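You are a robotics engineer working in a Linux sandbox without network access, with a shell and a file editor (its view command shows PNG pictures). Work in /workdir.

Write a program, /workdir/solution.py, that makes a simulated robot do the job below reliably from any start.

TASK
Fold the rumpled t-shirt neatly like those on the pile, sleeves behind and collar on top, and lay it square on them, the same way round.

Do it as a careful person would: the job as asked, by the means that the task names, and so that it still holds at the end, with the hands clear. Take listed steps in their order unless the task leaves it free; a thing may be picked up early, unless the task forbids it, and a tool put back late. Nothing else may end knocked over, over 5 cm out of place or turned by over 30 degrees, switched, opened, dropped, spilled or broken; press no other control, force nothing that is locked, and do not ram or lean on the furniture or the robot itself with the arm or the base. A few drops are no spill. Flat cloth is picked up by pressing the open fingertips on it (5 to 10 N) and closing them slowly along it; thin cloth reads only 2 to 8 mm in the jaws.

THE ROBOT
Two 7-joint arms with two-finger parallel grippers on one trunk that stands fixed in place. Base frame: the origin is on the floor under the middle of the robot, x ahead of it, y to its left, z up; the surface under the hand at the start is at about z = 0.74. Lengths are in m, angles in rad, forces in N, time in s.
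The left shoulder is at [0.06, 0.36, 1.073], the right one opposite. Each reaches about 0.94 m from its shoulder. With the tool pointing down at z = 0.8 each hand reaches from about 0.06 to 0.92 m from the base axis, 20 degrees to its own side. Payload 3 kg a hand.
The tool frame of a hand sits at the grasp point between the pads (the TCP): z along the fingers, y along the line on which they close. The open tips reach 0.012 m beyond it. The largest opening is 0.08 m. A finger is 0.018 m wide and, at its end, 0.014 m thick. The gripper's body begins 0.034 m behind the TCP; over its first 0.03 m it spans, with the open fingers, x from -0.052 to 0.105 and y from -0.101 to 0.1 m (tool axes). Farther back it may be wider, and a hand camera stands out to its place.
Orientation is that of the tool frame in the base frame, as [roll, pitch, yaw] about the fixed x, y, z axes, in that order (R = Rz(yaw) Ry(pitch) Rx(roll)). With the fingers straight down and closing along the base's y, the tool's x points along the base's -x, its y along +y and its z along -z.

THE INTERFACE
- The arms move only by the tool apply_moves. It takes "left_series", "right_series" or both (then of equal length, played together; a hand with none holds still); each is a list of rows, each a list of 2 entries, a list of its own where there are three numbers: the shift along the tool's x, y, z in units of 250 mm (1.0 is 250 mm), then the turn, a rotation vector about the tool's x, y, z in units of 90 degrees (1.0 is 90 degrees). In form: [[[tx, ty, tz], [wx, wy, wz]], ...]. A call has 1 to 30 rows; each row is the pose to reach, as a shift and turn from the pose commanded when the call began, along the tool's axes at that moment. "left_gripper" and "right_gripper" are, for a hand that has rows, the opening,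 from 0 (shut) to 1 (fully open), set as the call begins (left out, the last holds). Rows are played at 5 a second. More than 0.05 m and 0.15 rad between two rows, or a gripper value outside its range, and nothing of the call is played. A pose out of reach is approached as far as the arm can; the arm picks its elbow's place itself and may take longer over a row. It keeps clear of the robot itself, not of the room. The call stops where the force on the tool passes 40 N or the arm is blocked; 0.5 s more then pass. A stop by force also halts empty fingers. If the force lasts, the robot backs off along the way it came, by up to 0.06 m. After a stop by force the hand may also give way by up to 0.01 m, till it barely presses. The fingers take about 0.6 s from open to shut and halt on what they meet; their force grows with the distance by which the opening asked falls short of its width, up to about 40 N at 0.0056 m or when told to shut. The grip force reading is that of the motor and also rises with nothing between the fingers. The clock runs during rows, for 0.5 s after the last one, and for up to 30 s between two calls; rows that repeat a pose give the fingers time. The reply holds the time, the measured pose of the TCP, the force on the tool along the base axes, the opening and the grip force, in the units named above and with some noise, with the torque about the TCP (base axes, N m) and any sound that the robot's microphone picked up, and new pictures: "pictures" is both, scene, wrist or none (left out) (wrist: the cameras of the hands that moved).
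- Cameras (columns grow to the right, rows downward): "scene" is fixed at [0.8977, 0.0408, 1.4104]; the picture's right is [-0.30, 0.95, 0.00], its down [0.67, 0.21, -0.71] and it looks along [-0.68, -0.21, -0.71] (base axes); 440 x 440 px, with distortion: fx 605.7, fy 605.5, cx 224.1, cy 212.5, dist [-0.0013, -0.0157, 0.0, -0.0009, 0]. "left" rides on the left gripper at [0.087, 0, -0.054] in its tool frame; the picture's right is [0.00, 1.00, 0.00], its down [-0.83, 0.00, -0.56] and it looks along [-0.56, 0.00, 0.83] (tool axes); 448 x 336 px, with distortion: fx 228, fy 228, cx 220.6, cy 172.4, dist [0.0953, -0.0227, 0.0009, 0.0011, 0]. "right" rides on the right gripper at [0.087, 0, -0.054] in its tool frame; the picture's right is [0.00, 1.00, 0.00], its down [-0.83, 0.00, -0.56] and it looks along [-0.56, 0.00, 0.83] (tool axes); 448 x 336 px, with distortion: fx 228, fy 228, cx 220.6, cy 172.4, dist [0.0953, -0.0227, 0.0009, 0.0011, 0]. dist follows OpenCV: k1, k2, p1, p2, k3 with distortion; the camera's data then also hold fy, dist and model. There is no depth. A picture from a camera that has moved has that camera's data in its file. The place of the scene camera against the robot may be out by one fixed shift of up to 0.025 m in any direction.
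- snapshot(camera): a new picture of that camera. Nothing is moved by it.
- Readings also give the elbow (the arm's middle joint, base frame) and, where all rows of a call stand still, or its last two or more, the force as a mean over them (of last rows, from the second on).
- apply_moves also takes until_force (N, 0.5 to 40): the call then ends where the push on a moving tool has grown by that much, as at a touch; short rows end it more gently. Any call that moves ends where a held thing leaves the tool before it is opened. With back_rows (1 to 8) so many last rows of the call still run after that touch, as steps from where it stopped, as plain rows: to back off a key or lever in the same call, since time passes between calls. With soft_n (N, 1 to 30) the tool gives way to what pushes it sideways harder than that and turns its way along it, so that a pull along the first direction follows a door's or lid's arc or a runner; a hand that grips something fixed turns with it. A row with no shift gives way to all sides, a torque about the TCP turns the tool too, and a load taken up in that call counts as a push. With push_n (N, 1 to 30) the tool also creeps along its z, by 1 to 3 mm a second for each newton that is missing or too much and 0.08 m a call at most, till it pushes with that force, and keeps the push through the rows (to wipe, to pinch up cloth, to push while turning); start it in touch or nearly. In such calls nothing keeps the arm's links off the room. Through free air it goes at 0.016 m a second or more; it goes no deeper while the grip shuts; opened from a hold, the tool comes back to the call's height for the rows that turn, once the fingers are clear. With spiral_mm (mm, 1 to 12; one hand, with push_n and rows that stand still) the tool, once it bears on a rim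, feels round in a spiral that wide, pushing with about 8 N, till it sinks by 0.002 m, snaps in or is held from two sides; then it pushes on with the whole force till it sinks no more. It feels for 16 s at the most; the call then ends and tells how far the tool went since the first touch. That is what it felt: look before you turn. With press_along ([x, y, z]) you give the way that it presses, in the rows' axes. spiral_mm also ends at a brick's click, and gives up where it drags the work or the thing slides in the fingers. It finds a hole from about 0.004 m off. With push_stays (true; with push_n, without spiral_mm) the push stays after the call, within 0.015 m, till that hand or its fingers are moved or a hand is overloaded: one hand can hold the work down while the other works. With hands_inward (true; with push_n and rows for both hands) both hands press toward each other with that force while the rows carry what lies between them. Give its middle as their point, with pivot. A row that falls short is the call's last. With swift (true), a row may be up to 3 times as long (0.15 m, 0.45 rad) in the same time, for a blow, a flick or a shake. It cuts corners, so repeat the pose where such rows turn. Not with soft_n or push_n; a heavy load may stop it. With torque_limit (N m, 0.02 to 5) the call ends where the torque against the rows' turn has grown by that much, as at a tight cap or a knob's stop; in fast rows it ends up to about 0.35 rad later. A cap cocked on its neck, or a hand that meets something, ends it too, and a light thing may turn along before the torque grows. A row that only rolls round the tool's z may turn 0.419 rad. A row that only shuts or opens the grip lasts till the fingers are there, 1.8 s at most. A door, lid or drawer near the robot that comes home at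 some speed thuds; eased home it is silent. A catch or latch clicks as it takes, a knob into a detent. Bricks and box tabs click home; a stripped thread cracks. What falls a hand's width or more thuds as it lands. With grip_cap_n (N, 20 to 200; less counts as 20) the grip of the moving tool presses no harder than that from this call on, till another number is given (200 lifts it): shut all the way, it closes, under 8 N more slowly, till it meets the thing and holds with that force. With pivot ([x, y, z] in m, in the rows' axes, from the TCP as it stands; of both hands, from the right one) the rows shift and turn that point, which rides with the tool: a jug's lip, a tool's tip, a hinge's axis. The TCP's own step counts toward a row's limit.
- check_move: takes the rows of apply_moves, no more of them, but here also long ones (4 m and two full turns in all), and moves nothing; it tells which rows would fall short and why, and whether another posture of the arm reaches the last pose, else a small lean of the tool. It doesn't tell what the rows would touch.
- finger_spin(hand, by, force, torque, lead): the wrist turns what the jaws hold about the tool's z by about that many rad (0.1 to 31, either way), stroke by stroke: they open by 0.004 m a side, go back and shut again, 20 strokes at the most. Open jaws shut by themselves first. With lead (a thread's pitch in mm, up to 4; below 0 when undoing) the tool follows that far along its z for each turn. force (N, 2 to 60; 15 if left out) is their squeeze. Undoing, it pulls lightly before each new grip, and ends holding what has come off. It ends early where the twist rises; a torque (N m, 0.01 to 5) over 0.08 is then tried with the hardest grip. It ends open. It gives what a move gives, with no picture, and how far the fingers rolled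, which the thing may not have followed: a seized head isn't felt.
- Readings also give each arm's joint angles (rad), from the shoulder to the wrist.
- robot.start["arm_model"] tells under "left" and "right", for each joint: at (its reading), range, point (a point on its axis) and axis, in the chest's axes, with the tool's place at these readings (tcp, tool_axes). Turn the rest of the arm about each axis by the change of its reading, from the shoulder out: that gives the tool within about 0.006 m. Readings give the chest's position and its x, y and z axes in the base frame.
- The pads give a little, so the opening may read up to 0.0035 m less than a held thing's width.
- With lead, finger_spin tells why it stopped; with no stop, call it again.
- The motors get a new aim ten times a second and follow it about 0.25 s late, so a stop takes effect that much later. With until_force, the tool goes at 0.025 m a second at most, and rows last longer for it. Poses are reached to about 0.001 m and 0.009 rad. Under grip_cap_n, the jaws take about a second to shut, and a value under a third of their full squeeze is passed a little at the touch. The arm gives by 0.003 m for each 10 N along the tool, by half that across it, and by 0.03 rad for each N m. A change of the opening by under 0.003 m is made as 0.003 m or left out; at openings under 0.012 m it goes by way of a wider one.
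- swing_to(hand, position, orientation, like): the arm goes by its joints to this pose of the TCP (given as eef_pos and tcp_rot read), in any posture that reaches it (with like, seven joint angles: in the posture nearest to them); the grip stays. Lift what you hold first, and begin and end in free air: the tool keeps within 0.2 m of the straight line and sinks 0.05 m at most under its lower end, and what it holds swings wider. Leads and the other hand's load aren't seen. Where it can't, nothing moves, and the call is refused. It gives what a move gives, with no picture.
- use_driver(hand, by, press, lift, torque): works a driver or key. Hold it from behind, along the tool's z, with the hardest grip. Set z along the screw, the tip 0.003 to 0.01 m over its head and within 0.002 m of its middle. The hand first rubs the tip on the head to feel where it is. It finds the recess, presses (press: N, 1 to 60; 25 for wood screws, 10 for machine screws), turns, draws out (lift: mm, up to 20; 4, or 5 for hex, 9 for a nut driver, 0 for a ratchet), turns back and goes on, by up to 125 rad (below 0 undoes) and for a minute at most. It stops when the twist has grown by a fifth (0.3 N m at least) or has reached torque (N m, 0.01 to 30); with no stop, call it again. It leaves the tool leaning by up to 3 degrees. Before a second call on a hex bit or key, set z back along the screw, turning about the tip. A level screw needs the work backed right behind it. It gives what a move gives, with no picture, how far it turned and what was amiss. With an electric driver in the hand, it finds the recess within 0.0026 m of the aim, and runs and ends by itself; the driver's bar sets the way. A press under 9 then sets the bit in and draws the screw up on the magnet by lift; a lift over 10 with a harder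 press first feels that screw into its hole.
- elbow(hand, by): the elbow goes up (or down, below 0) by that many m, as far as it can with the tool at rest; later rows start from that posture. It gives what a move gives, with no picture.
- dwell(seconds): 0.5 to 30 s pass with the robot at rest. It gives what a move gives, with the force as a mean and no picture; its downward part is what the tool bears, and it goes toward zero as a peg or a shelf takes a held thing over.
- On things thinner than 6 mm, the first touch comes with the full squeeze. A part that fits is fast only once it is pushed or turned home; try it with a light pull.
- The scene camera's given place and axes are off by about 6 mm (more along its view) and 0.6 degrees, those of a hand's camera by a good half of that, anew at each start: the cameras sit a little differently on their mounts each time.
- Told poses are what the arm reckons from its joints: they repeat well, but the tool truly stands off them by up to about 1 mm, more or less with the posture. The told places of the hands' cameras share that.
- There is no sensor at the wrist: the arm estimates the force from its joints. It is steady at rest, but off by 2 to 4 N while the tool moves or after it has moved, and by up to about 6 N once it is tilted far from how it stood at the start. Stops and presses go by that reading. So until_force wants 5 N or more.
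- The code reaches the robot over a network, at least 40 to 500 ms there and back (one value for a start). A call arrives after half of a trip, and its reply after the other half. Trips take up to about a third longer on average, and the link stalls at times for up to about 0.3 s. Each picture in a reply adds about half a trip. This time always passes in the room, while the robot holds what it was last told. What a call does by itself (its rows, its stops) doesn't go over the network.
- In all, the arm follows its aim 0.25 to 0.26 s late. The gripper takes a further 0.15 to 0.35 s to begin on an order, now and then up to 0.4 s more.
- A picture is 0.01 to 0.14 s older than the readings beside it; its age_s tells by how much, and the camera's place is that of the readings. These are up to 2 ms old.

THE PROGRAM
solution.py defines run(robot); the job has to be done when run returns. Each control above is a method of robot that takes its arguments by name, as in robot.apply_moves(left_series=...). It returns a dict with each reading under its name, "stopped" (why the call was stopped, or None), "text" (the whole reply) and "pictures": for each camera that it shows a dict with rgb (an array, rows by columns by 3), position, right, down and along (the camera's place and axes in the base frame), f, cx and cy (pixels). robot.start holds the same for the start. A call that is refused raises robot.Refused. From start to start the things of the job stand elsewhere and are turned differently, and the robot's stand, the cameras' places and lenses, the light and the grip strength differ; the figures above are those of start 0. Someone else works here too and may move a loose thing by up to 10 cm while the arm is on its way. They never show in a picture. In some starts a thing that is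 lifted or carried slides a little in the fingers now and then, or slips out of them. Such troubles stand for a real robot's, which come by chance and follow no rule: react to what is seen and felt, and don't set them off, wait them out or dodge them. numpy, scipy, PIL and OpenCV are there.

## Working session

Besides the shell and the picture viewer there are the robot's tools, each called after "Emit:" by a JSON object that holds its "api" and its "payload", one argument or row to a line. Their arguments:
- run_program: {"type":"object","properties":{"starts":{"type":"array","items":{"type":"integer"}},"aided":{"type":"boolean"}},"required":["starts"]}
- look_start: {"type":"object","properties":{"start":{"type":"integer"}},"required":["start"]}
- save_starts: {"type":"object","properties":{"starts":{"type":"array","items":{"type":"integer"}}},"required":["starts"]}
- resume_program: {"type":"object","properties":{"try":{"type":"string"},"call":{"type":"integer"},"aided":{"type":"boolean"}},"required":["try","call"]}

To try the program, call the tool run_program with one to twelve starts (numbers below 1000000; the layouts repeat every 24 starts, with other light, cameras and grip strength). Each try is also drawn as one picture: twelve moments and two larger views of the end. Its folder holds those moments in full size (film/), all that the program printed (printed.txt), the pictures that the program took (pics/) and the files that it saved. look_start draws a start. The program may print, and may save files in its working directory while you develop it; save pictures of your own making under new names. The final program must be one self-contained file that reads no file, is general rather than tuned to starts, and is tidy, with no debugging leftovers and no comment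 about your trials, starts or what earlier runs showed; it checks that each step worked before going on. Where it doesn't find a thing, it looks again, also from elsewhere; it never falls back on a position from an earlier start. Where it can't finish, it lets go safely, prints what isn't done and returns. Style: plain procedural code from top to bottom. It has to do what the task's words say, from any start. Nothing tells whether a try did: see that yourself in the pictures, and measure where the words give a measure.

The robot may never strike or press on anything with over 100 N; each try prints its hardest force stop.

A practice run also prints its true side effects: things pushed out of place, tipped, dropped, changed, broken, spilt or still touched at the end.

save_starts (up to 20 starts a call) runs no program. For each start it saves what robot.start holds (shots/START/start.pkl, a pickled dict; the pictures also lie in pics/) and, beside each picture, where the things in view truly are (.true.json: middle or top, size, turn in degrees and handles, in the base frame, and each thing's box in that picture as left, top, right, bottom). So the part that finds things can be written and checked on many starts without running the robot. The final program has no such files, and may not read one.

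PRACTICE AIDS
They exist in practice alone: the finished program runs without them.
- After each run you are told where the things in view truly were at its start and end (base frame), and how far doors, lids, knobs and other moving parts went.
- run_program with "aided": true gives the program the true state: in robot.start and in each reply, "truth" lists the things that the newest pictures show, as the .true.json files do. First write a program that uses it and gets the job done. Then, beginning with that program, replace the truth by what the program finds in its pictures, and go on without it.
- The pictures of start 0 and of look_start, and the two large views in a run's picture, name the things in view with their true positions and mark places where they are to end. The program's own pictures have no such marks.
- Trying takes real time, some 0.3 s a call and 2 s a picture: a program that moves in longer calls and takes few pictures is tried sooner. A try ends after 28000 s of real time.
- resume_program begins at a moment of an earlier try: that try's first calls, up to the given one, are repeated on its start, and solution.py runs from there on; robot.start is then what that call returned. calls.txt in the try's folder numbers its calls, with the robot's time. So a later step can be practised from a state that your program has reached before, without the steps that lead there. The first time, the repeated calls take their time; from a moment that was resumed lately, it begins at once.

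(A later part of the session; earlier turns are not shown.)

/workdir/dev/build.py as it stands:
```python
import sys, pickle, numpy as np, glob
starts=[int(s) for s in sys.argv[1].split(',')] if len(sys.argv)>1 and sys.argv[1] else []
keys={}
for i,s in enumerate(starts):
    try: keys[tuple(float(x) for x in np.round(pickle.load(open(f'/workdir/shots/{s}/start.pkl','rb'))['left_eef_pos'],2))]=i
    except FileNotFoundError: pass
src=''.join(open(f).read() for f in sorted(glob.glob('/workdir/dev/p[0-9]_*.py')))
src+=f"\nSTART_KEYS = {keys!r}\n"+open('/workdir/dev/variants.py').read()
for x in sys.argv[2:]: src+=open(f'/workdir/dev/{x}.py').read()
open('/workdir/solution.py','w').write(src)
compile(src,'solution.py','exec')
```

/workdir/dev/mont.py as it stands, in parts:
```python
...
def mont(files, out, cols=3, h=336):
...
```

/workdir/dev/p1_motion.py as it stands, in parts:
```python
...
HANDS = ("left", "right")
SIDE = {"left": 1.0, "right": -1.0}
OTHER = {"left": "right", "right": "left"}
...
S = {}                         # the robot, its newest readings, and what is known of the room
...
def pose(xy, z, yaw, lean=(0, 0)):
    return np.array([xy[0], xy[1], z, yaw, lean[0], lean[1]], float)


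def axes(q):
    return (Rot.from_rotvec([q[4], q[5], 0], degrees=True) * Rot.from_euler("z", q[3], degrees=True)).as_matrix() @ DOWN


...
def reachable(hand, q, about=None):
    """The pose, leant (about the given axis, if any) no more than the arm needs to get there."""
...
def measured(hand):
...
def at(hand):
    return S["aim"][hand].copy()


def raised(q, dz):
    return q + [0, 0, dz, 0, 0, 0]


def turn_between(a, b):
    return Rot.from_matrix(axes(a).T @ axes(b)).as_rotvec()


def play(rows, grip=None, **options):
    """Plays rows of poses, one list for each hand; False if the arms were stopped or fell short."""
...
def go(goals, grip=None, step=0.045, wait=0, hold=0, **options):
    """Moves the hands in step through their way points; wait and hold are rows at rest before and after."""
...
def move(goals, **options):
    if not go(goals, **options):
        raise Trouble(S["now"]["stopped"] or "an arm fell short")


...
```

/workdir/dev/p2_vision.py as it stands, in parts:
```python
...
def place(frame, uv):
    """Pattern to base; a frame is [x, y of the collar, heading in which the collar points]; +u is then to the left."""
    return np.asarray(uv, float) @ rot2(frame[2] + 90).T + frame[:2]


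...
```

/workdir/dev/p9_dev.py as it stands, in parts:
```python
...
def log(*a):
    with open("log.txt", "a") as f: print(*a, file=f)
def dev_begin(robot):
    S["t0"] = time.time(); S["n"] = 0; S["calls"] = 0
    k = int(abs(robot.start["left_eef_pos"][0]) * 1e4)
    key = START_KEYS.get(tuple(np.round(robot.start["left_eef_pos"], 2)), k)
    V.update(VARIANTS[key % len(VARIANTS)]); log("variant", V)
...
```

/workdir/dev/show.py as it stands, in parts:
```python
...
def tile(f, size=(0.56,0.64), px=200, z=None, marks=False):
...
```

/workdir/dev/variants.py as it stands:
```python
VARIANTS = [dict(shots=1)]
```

View /workdir/tmp/m.png

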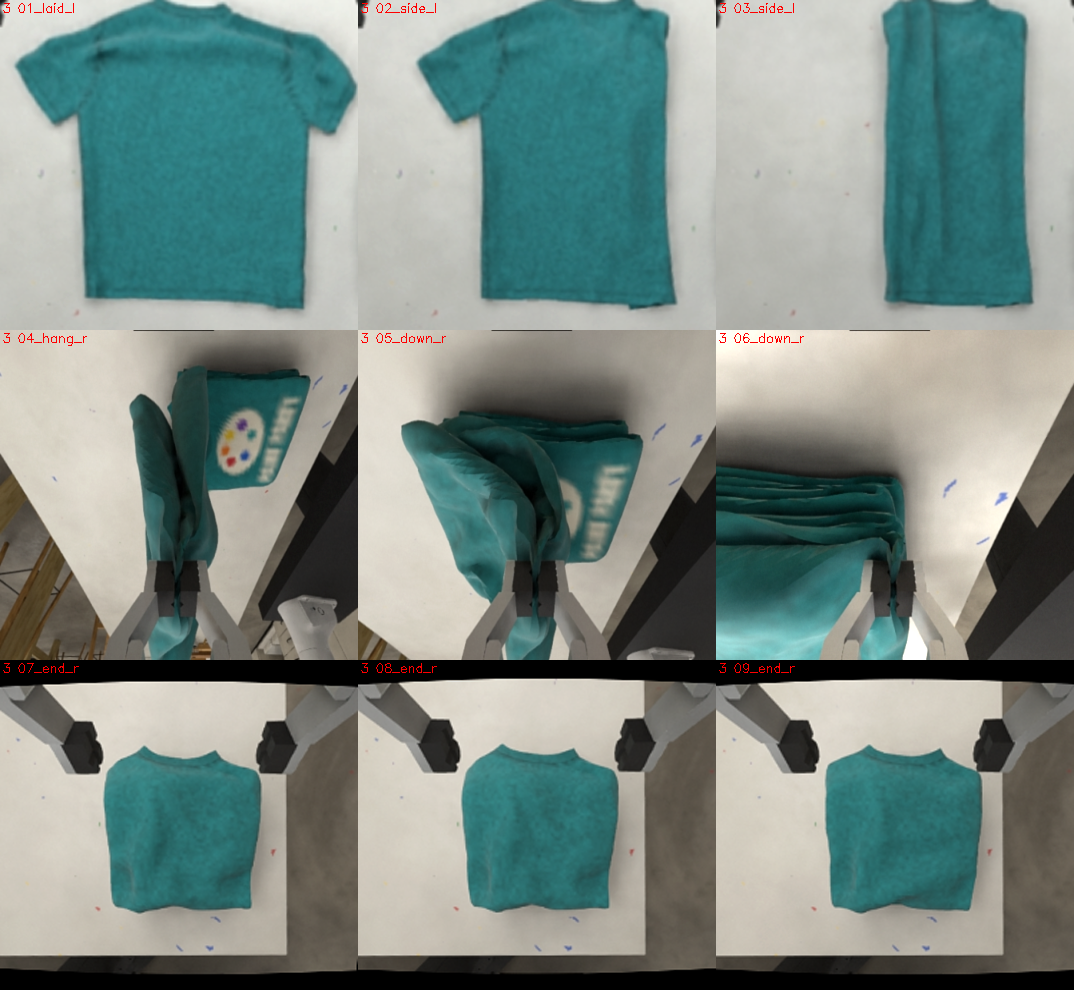

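```bash
cd /workdir; cat > dev/tr.py <<'E'
import sys,glob,pickle,re
for d in sorted(glob.glob(f'/workdir/runs/{sys.argv[1]}')):
  for f in sorted(glob.glob(d+'/*.pkl')):
    if not re.search(sys.argv[2],f.split('/')[-1]): continue
    t=[t for t in pickle.load(open(f,'rb'))['truth'] or [] if 'own_corners' in t]
    if t: t=t[0]; print(f.split('runs/')[1][:-4],'own',t['own_corners'],'neck',t['neck'],'top',t['top_z'],'open',t['lies_open'], 'box',[c[:2] for c in t['corners']] if len(sys.argv)>3 else '')
E
python3 dev/tr.py '015*' . box; python3 - <<'E'
import pickle,cv2,numpy as np
ims=[pickle.load(open(f'/workdir/runs/015_start3/{n}.pkl','rb'))['pic']['rgb'][:,:,::-1] for n in ('04_hang_r','05_down_r','06_down_r','07_end_r')]
cv2.imwrite('/workdir/tmp/m.png',cv2.resize(np.vstack([np.hstack(ims[:2]),np.hstack(ims[2:])]),None,fx=1.25,fy=1.25,interpolation=cv2.INTER_CUBIC))
E
```

```text
015_start3/01_laid_l own [[0.389, -0.153, 0.753], [0.403, 0.145, 0.752], [0.735, 0.242, 0.742], [0.71, -0.204, 0.741]] neck [0.811, -0.002, 0.742] top 0.767 open 0.93 box [[0.738, -0.196], [0.735, 0.242], [0.403, 0.15], [0.389, -0.153]]
015_start3/02_side_l own [[0.39, -0.133, 0.742], [0.402, 0.089, 0.749], [0.738, 0.181, 0.747], [0.732, -0.043, 0.741]] neck [0.819, -0.061, 0.742] top 0.766 open 0.78 box [[0.395, -0.175], [0.786, -0.157], [0.729, 0.189], [0.402, 0.098]]
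015_start3/03_side_l own [[0.392, -0.131, 0.742], [0.399, -0.001, 0.742], [0.738, -0.087, 0.747], [0.731, -0.041, 0.741]] neck [0.817, -0.056, 0.742] top 0.769 open 0.56 box [[0.396, -0.174], [0.786, -0.156], [0.796, 0.04], [0.4, 0.035]]
015_start3/04_hang_r own [[0.59, -0.444, 0.863], [0.594, -0.298, 0.866], [0.6, -0.361, 0.91], [0.58, -0.335, 0.912]] neck [0.628, -0.335, 0.854] top 1.074 open 0.12 box [[0.554, -0.459], [0.643, -0.434], [0.625, -0.234], [0.581, -0.254]]
015_start3/05_down_r own [[0.585, -0.435, 0.791], [0.583, -0.293, 0.807], [0.568, -0.352, 0.81], [0.542, -0.335, 0.808]] neck [0.614, -0.336, 0.766] top 0.925 open 0.21 box [[0.474, -0.439], [0.605, -0.442], [0.59, -0.251], [0.482, -0.253]]
015_start3/06_down_r own [[0.555, -0.442, 0.797], [0.561, -0.291, 0.816], [0.532, -0.355, 0.815], [0.518, -0.339, 0.808]] neck [0.587, -0.342, 0.804] top 0.845 open 0.29 box [[0.553, -0.453], [0.573, -0.236], [0.382, -0.249], [0.383, -0.437]]
015_start3/07_end_r own [[0.557, -0.442, 0.796], [0.562, -0.291, 0.813], [0.534, -0.355, 0.813], [0.519, -0.339, 0.807]] neck [0.589, -0.341, 0.804] top 0.842 open 0.31 box [[0.378, -0.438], [0.562, -0.448], [0.573, -0.236], [0.379, -0.249]]
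015_start3/08_end_r own [[0.557, -0.442, 0.796], [0.564, -0.289, 0.811], [0.535, -0.355, 0.812], [0.519, -0.339, 0.807]] neck [0.595, -0.342, 0.804] top 0.841 open 0.31 box [[0.379, -0.437], [0.563, -0.447], [0.575, -0.236], [0.379, -0.249]]
015_start3/09_end_r own [[0.556, -0.446, 0.788], [0.564, -0.294, 0.813], [0.534, -0.361, 0.813], [0.519, -0.348, 0.807]] neck [0.593, -0.355, 0.804] top 0.844 open 0.31 box [[0.372, -0.443], [0.563, -0.462], [0.578, -0.245], [0.38, -0.254]]
```

View /workdir/tmp/m.png

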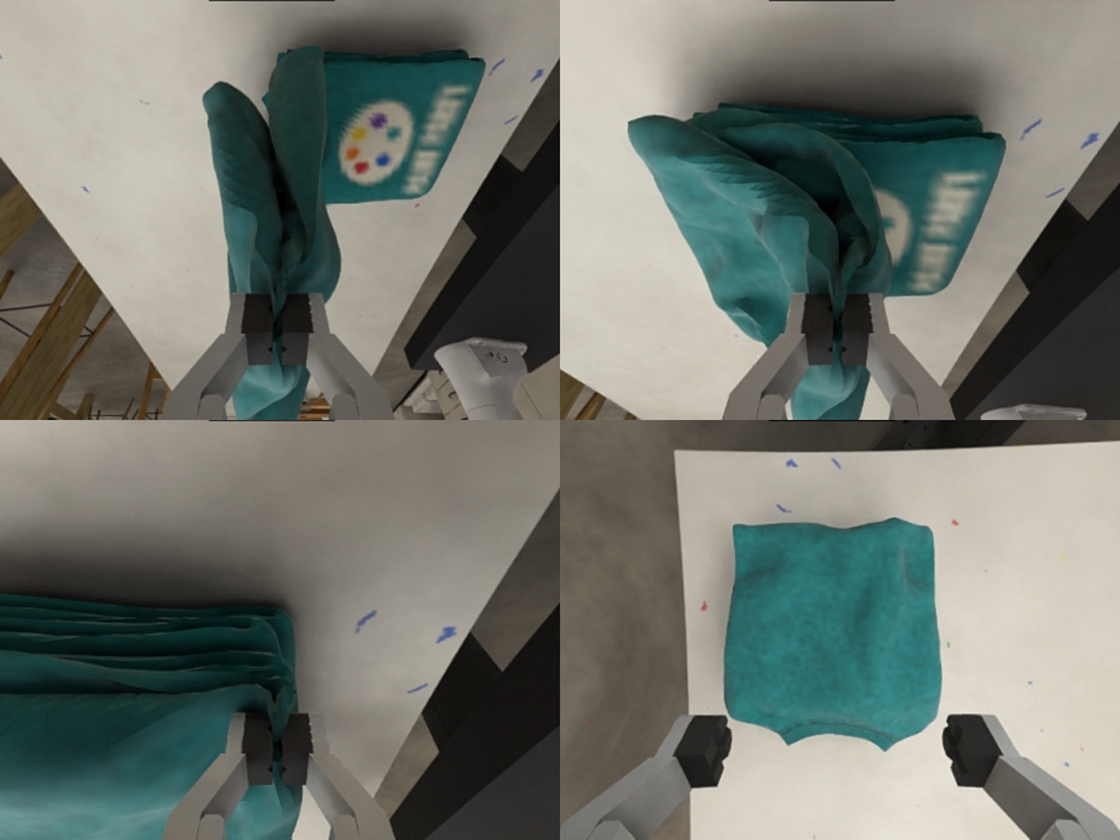

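```bash
cd /workdir; python3 - <<'E'
exec(open('/workdir/dev/show.py').read().split("if __name__")[0])
ims=[]
for d in sorted(glob.glob('/workdir/runs/008_*'),key=lambda d:int(d.split('start')[1])):
    fs=[f for f in sorted(glob.glob(d+'/*.pkl')) if re.search('heap|line|laid',f)]
    k=[i for i,f in enumerate(fs) if 'laid' in f]
    fs=fs[:k[0]+1] if k else fs
    row=[tile(f,(0.5,0.9),105) for f in fs][:7]
    while len(row)<7: row.append(np.zeros_like(row[0]))
    ims+=row
mont(ims,'/workdir/tmp/m.png',7,105)
E
grep -h "^length" runs/008_start{0,1,2,3,6,7,8,13,14,18,20,23}/log.txt | cut -c8-12 | tr '\n' ' '
```

```text
0.348 0.459 0.331 0.373 0.406 0.379 0.373 0.302 0.328 0.409 0.447 0.357 0.458 0.341 0.402 0.454 0.323 0.349 0.390 0.444 0.364 0.472 0.316 0.356 0.434 0.363 0.480 0.348 0.377 0.399 0.365 0.421 0.353 0.463 0.342 0.375 0.446 
```

View /workdir/tmp/m.png

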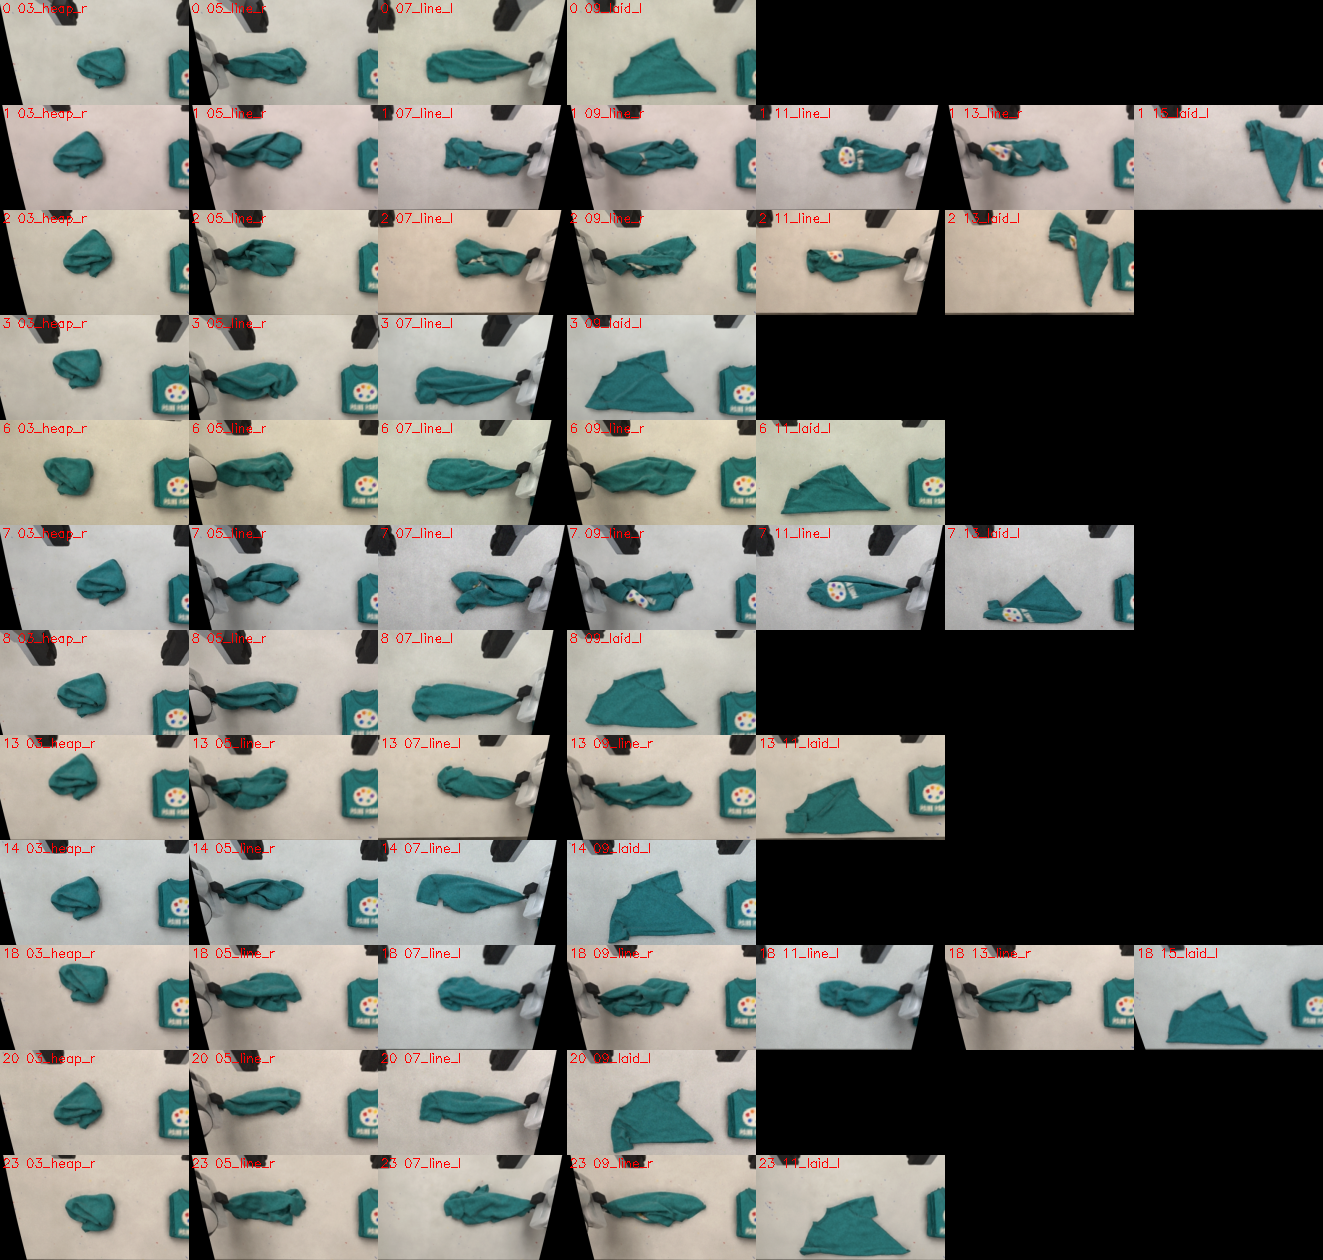

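```bash
cd /workdir; python3 - <<'E'
exec(open('/workdir/dev/show.py').read().split("if __name__")[0])
ims=[]
for d in [f'/workdir/runs/008_start{s}' for s in (0,6,7,8,13,23)]+sorted(glob.glob('/workdir/runs/007_*'),key=lambda d:int(d.split('start')[1])):
    fs=[f for f in sorted(glob.glob(d+'/*.pkl')) if re.search('laid|open|tri|lay',f)]
    print(d[-12:],[f.split('/')[-1][:-4] for f in sorted(glob.glob(d+'/*.pkl'))] if not fs else len(fs))
    ims+=[tile(f,(0.6,0.7),170) for f in fs][:4]
mont(ims,'/workdir/tmp/m.png',6,170)
E
for s in 1 2; do grep -A3 "lay<untangle" runs/008_start$s/log.txt | cut -c1-230 | head -5; done
```

```text
s/008_start0 4
s/008_start6 4
s/008_start7 3
s/008_start8 1
/008_start13 2
/008_start23 1
s/007_start0 ['a', 'b0', 'b1', 'b2', 'c', 'd']
s/007_start2 ['a', 'b0', 'b1', 'b2', 'c', 'd']
s/007_start4 ['a', 'b0', 'b1', 'b2', 'c', 'd']
s/007_start6 ['a', 'b0', 'b1', 'b2', 'c', 'd']
s/007_start8 ['a', 'b0', 'b1', 'b2', 'c', 'd']
/007_start14 ['a', 'b0', 'b1', 'b2', 'c', 'd']
/007_start18 ['a', 'b0', 'b1', 'b2', 'c', 'd']
/007_start22 ['a', 'b0', 'b1', 'b2', 'c', 'd']
#56 lay<untangle t=145.3/1553 | l [0.806, 0.18, 1.11] [-66, -2, -7] F[-1.5, 1.3, 0.4] w=0.0 g=30.3 | r [0.807, -0.18, 1.109] [81, 2, -7] F[-2.3, 0.1, 0.0] w=0.0032 g=38.7
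#57 lay<untangle t=150.2/1588 | l [0.806, 0.279, 1.11] [-65, -1, -3] F[-0.9, 1.8, -0.2] w=0.0 g=30.1 | r [0.807, -0.28, 1.109] [81, 0, -3] F[-1.5, 0.7, -0.8] w=0.0032 g=39.2 free
span 0.552
#58 lay<untangle t=153.8/1617 | l [0.427, 0.275, 0.77] [-65, 0, 0] F[-1.3, 1.4, -0.6] w=0.0 g=30.8 | r [0.426, -0.276, 0.77] [81, 0, 0] F[-0.7, 0.8, 0.3] w=0.0032 g=38.7
#59 let_go<lay t=156.9/1636 | l [0.427, 0.276, 0.869] [-65, 0, 0] F[0.2, 1.5, -1.2] w=0.0399 g=0.0 | r [0.426, -0.276, 0.87] [81, 0, 0] F[-1.3, 0.2, -1.5] w=0.0401 g=0.2
#46 lay<untangle t=122.1/1481 | l [0.801, 0.216, 1.11] [-74, -1, -3] F[1.7, 1.2, 0.8] w=0.0069 g=4.8 | r [0.802, -0.217, 1.11] [75, 0, -3] F[0.8, -1.2, 1.0] w=0.0032 g=32.1
#47 lay<untangle t=124.8/1524 | l [0.801, 0.253, 1.111] [-75, 0, -2] F[-0.1, -0.1, 0.3] w=0.0 g=17.5 | r [0.801, -0.254, 1.11] [75, 0, -2] F[-0.3, -1.9, 1.1] w=0.0032 g=32.0 touched
span 0.499200009858044
#48 lay<untangle t=128.2/1553 | l [0.419, 0.249, 0.775] [-74, 0, 0] F[-0.7, 1.8, 0.2] w=0.0 g=17.8 | r [0.419, -0.249, 0.775] [75, 0, 1] F[2.4, -1.9, 0.7] w=0.0032 g=32.2
#49 let_go<lay t=131.1/1574 | l [0.421, 0.249, 0.874] [-74, 0, 0] F[2.1, 0.2, 1.5] w=0.04 g=0.1 | r [0.421, -0.248, 0.875] [75, 0, 0] F[1.4, -2.1, 0.8] w=0.0403 g=0.1
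```

View /workdir/tmp/m.png

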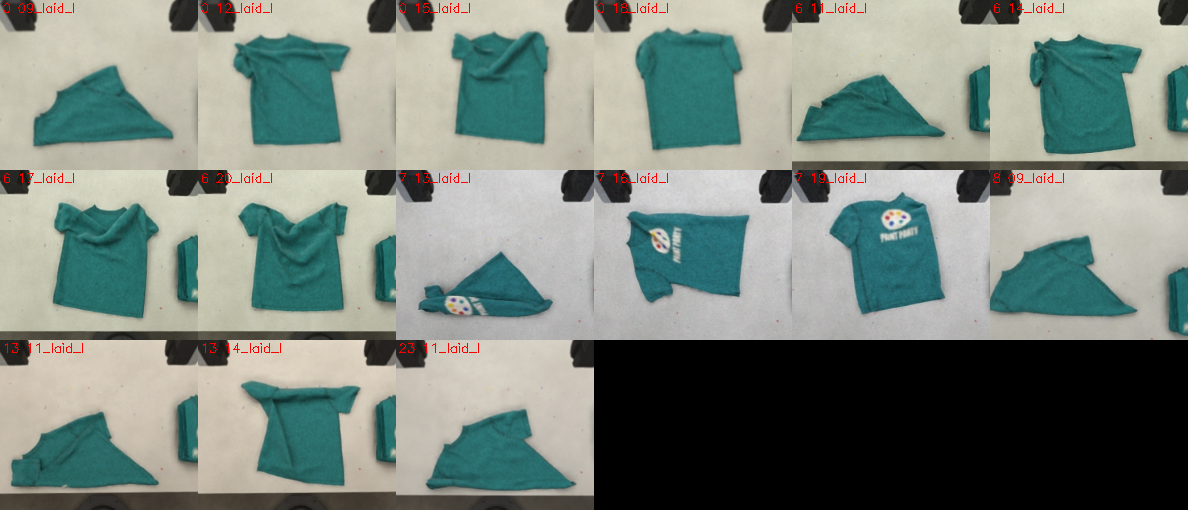

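```bash
cd /workdir; cat > dev/x_pinch.py <<'E'

def check(rows):
    call = {}
    for hand, path in rows.items():
        base = at(hand)
        call[hand + "_series"] = [[(axes(base).T @ (q - base)[:3] / 0.25).tolist(), (turn_between(base, q) / (np.pi / 2)).tolist()] for q in path]
    return S["robot"].check_move(**call)["text"]

def run(robot):
    S.update(robot=robot, now=robot.start, table=0.74)
    S["aim"] = {hand: measured(hand) for hand in HANDS}
    dev_begin(robot)
    frame = np.array([0.828, -0.003, -0.55])
    try:
        spots = [(0.12, 0.39), (0.12, 0.31), (0.12, 0.23), (0.12, 0.15), (0.075, 0.35), (0.075, 0.27), (0.075, 0.19), (0.075, 0.11), (0.1, 0.33), (0.1, 0.21), (0.1, 0.27), (0.1, 0.13)]
        for k, (u, v) in enumerate(spots):
            mode = k % 3; opening = 0.04
            log("TEST", mode)
            poses = {h: pose(place(frame, [SIDE[h] * u, v]), 0.765, -90 * SIDE[h], (-5 * SIDE[h], 0)) for h in HANDS}
            move({h: [raised(q, 0.02), q] for h, q in poses.items()}, grip={h: opening / 0.08 for h in HANDS})
            play({h: [raised(at(h), -0.005)] * 4 for h in HANDS}, push_n=7)
            if mode == 0:
                play({h: [at(h)] * 2 for h in HANDS}, {h: 0.17 for h in HANDS}, push_n=7)
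                play({h: [raised(at(h), -0.001)] * 2 for h in HANDS}, {h: 0 for h in HANDS})
            elif mode == 1:
                play({h: [raised(at(h), -0.002)] * 3 for h in HANDS}, {h: 0 for h in HANDS}, grip_cap_n=200)
            else:
                play({h: [raised(at(h), -0.002)] * 5 for h in HANDS}, {h: 0 for h in HANDS}, grip_cap_n=60)
            go({h: raised(at(h), 0.02) for h in HANDS})
            go({h: raised(at(h), 0.0) for h in HANDS}, grip={h: 0.5 for h in HANDS}, grip_cap_n=200)
        move({h: raised(at(h), 0.2) for h in HANDS})
        for far in HANDS:
            near = OTHER[far]
            move({far: pose([0.70, 0.1 * SIDE[far]], 1.0, -170 * SIDE[far]), near: pose([0.38, 0.1 * SIDE[near]], 1.0, 0)})
            for xn in (0.35, 0.44):
                for z in (0.755, 0.91):
                    out = []
                    for y in (-0.18, -0.12, 0.12, 0.18, 0.24):
                        t = check({far: [reachable(far, pose([xn + 0.37, y], z, -180 * SIDE[far]), about=np.array([0, 1.0]))], near: [reachable(near, pose([xn, y], z, 0))]})
                        out.append("ok" if "every" in t else t.split("(row 1: ")[-1][:42])
                    log(far, xn, z, out)
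            move({h: pose([0.5, 0.25 * SIDE[h]], 1.0, -90 * SIDE[h]) for h in HANDS})
    except Exception:
        import traceback; log(traceback.format_exc())
E
python3 dev/build.py "" x_pinch
```

```text
(no output)
```

Emit:
{"api": "resume_program", "payload": {
  "try": "008_start3",
  "call": 75
}}

```text
start 3: the program ran to its end; ended at 371 s after 109 calls; force stops 0; side effects: none; picture: runs/016_start3/film.png
truly, at the start (base frame, m): teal t-shirt middle [0.593, 0.082, 0.77], its own corners (two of the hem, then the upper outer ends) [[0.561, 0.1, 0.741], [0.581, 0.155, 0.742], [0.556, 0.122, 0.763], [0.626, 0.075, 0.741]], the middle of its top edge [0.638, 0.138, 0.743], 21% lying open; folded teal t-shirt middle [0.487, -0.342, 0.792], turned -90.0 degrees; folded teal t-shirt middle [0.5, -0.343, 0.771], turned -89.0 degrees; folded teal t-shirt middle [0.491, -0.34, 0.75], turned -91.0 degrees
truly, at the end (base frame, m): teal t-shirt middle [0.615, 0.002, 0.748], its own corners (two of the hem, then the upper outer ends) [[0.433, -0.154, 0.742], [0.456, 0.134, 0.752], [0.702, 0.23, 0.744], [0.693, -0.212, 0.741]], the middle of its top edge [0.761, 0.01, 0.742], 71% lying open; folded teal t-shirt middle [0.487, -0.342, 0.792], turned -90.0 degrees
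```

```bash
cd /workdir; grep -v " pic " runs/016_start3/log.txt | sed -E 's/\[-?[0-9]+, -?[0-9]+, -?[0-9]+\] //g; s/_run_code<_run_module_as_main//; s/\[-?[0-9.]+, -?[0-9.]+, /[/g; s/^#[0-9]+ +//' | awk '/^TEST/{n=0;printf "\n%s: ",$0;next} /^t=/{n++; if(n>=3 && n<=5) printf "%s ;; ", $0; next} {print}' | cut -c1-330
```

```text
variant {'shots': 1}

TEST 0: t=215.4/38 | l [0.755] F[6.1] w=0.0136 g=0.2 | r [0.755] F[7.5] w=0.0133 g=0.0 ;; t=216.7/48 | l [0.755] F[7.2] w=0.0032 g=42.8 | r [0.755] F[6.8] w=0.0032 g=43.1 ;; _run_code t=218.0/56 | l [0.771] F[-0.6] w=0.0032 g=42.8 | r [0.772] F[0.8] w=0.0032 g=43.0
_run_code t=219.8/64 | l [0.771] F[-0.8] w=0.0403 g=0.1 | r [0.772] F[1.0] w=0.0403 g=0.0

TEST 1: t=226.5/103 | l [0.754] F[10.1] w=0.0038 g=12.9 | r [0.755] F[10.0] w=0.0038 g=13.0 ;; _run_code t=228.5/117 | l [0.77] F[0.3] w=0.0038 g=12.1 | r [0.771] F[-0.8] w=0.0038 g=12.4
_run_code t=230.3/126 | l [0.77] F[0.5] w=0.0399 g=0.1 | r [0.771] F[-0.7] w=0.0399 g=0.0

TEST 2: t=237.0/161 | l [0.754] F[10.4] w=0.0038 g=13.2 | r [0.755] F[10.7] w=0.0038 g=15.3 ;; _run_code t=238.4/171 | l [0.769] F[1.8] w=0.0035 g=12.4 | r [0.77] F[-1.7] w=0.0035 g=14.7
_run_code t=240.3/180 | l [0.769] F[1.6] w=0.0395 g=0.0 | r [0.77] F[-1.6] w=0.0395 g=0.0

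TEST 0: t=247.0/215 | l [0.754] F[6.9] w=0.0136 g=0.1 | r [0.756] F[7.0] w=0.0136 g=0.1 ;; t=248.9/227 | l [0.754] F[8.4] w=0.0046 g=6.6 | r [0.756] F[8.3] w=0.0032 g=42.8 ;; _run_code t=250.3/236 | l [0.769] F[0.0] w=0.0042 g=5.1 | r [0.77] F[0.8] w=0.0032 g=42.7
_run_code t=252.0/243 | l [0.769] F[0.0] w=0.0403 g=0.0 | r [0.771] F[0.7] w=0.0403 g=0.2

TEST 1: t=258.4/276 | l [0.754] F[10.8] w=0.0046 g=13.9 | r [0.755] F[8.0] w=0.0038 g=14.7 ;; _run_code t=259.6/284 | l [0.77] F[-0.7] w=0.0046 g=13.7 | r [0.772] F[-0.2] w=0.0035 g=14.2
_run_code t=261.5/294 | l [0.77] F[-0.3] w=0.0403 g=0.0 | r [0.772] F[-0.2] w=0.0395 g=0.0

TEST 2: t=267.8/325 | l [0.755] F[9.1] w=0.0038 g=10.4 | r [0.756] F[8.2] w=0.0038 g=9.6 ;; _run_code t=269.1/332 | l [0.769] F[-1.0] w=0.0038 g=9.1 | r [0.771] F[-0.1] w=0.0038 g=8.9
_run_code t=271.0/341 | l [0.769] F[-0.8] w=0.0399 g=0.0 | r [0.771] F[0.2] w=0.0399 g=0.0

TEST 0: t=277.3/373 | l [0.754] F[6.7] w=0.0136 g=0.1 | r [0.756] F[6.6] w=0.0136 g=0.1 ;; t=279.2/383 | l [0.754] F[7.9] w=0.0024 g=13.5 | r [0.756] F[8.7] w=0.0053 g=5.5 ;; _run_code t=280.6/390 | l [0.77] F[1.4] w=0.0024 g=12.9 | r [0.772] F[-0.3] w=0.0049 g=4.7
_run_code t=282.4/399 | l [0.77] F[1.2] w=0.0403 g=0.0 | r [0.771] F[0.0] w=0.0399 g=0.0

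TEST 1: t=289.0/435 | l [0.754] F[10.1] w=0.0035 g=9.0 | r [0.756] F[7.3] w=0.0032 g=11.8 ;; _run_code t=290.4/443 | l [0.769] F[-0.6] w=0.0032 g=8.2 | r [0.771] F[0.2] w=0.0028 g=10.8
_run_code t=292.0/452 | l [0.769] F[-0.7] w=0.0403 g=0.1 | r [0.771] F[0.1] w=0.0399 g=0.1

TEST 2: t=299.4/489 | l [0.755] F[11.1] w=0.0046 g=12.7 | r [0.756] F[13.6] w=0.0042 g=43.0 ;; _run_code t=301.3/502 | l [0.77] F[0.5] w=0.0046 g=13.0 | r [0.772] F[0.0] w=0.0038 g=43.2
_run_code t=303.0/512 | l [0.77] F[0.5] w=0.0403 g=0.0 | r [0.772] F[0.1] w=0.0399 g=0.1

TEST 0: t=310.3/549 | l [0.754] F[9.0] w=0.014 g=0.1 | r [0.756] F[5.4] w=0.014 g=0.0 ;; t=312.2/561 | l [0.754] F[7.2] w=0.0035 g=43.3 | r [0.756] F[7.5] w=0.0046 g=8.6 ;; _run_code t=314.2/572 | l [0.771] F[-1.2] w=0.0035 g=43.2 | r [0.772] F[0.5] w=0.0038 g=6.2
_run_code t=316.7/582 | l [0.771] F[-0.8] w=0.0395 g=0.1 | r [0.772] F[0.4] w=0.0399 g=0.1

TEST 1: t=322.9/617 | l [0.755] F[6.0] w=0.0038 g=12.0 | r [0.755] F[8.8] w=0.0042 g=11.6 ;; _run_code t=324.4/629 | l [0.772] F[0.4] w=0.0035 g=12.0 | r [0.773] F[0.1] w=0.0038 g=11.2
_run_code t=326.1/638 | l [0.772] F[0.3] w=0.0395 g=0.0 | r [0.773] F[0.0] w=0.0399 g=0.1

TEST 2: t=332.7/673 | l [0.754] F[6.2] w=0.0042 g=14.6 | r [0.756] F[8.2] w=0.0042 g=12.7 ;; _run_code t=334.0/684 | l [0.771] F[-0.5] w=0.0042 g=14.4 | r [0.771] F[0.9] w=0.0038 g=12.6
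_run_code t=335.6/698 | l [0.771] F[-0.4] w=0.0403 g=0.0 | r [0.771] F[0.7] w=0.0399 g=0.1
t=337.6/702 | l [0.971] F[1.0] w=0.0403 g=0.1 | r [0.971] F[-0.4] w=0.0399 g=0.1 ;; t=340.9/706 | l [0.999] F[-0.1] w=0.0403 g=0.0 | r [0.998] F[1.6] w=0.0399 g=0.1 ;; left 0.35 0.755 ['ok', 'ok', 'ok', 'ok', 'ok']
left 0.35 0.91 ['ok', 'ok', 'ok', 'ok', 'ok']
left 0.44 0.755 ['the arm is stretched; short by 0.051 m and', 'the arm is stretched; short by 0.009 m and', 'ok', 'ok', 'ok']
left 0.44 0.91 ['ok', 'ok', 'ok', 'ok', 'ok']
right 0.35 0.755 ['ok', 'ok', 'ok', 'ok', 'the arm is stretched; short by 0.021 m and']
right 0.35 0.91 ['ok', 'ok', 'ok', 'ok', 'ok']
right 0.44 0.755 ['ok', 'ok', 'joint 2 at its end (1 is at the shoulder);', 'the arm is stretched; short by 0.049 m and', 'the arm is stretched; short by 0.095 m and']
right 0.44 0.91 ['ok', 'ok', 'ok', 'ok', 'the arm is stretched; short by 0.052 m and']
```

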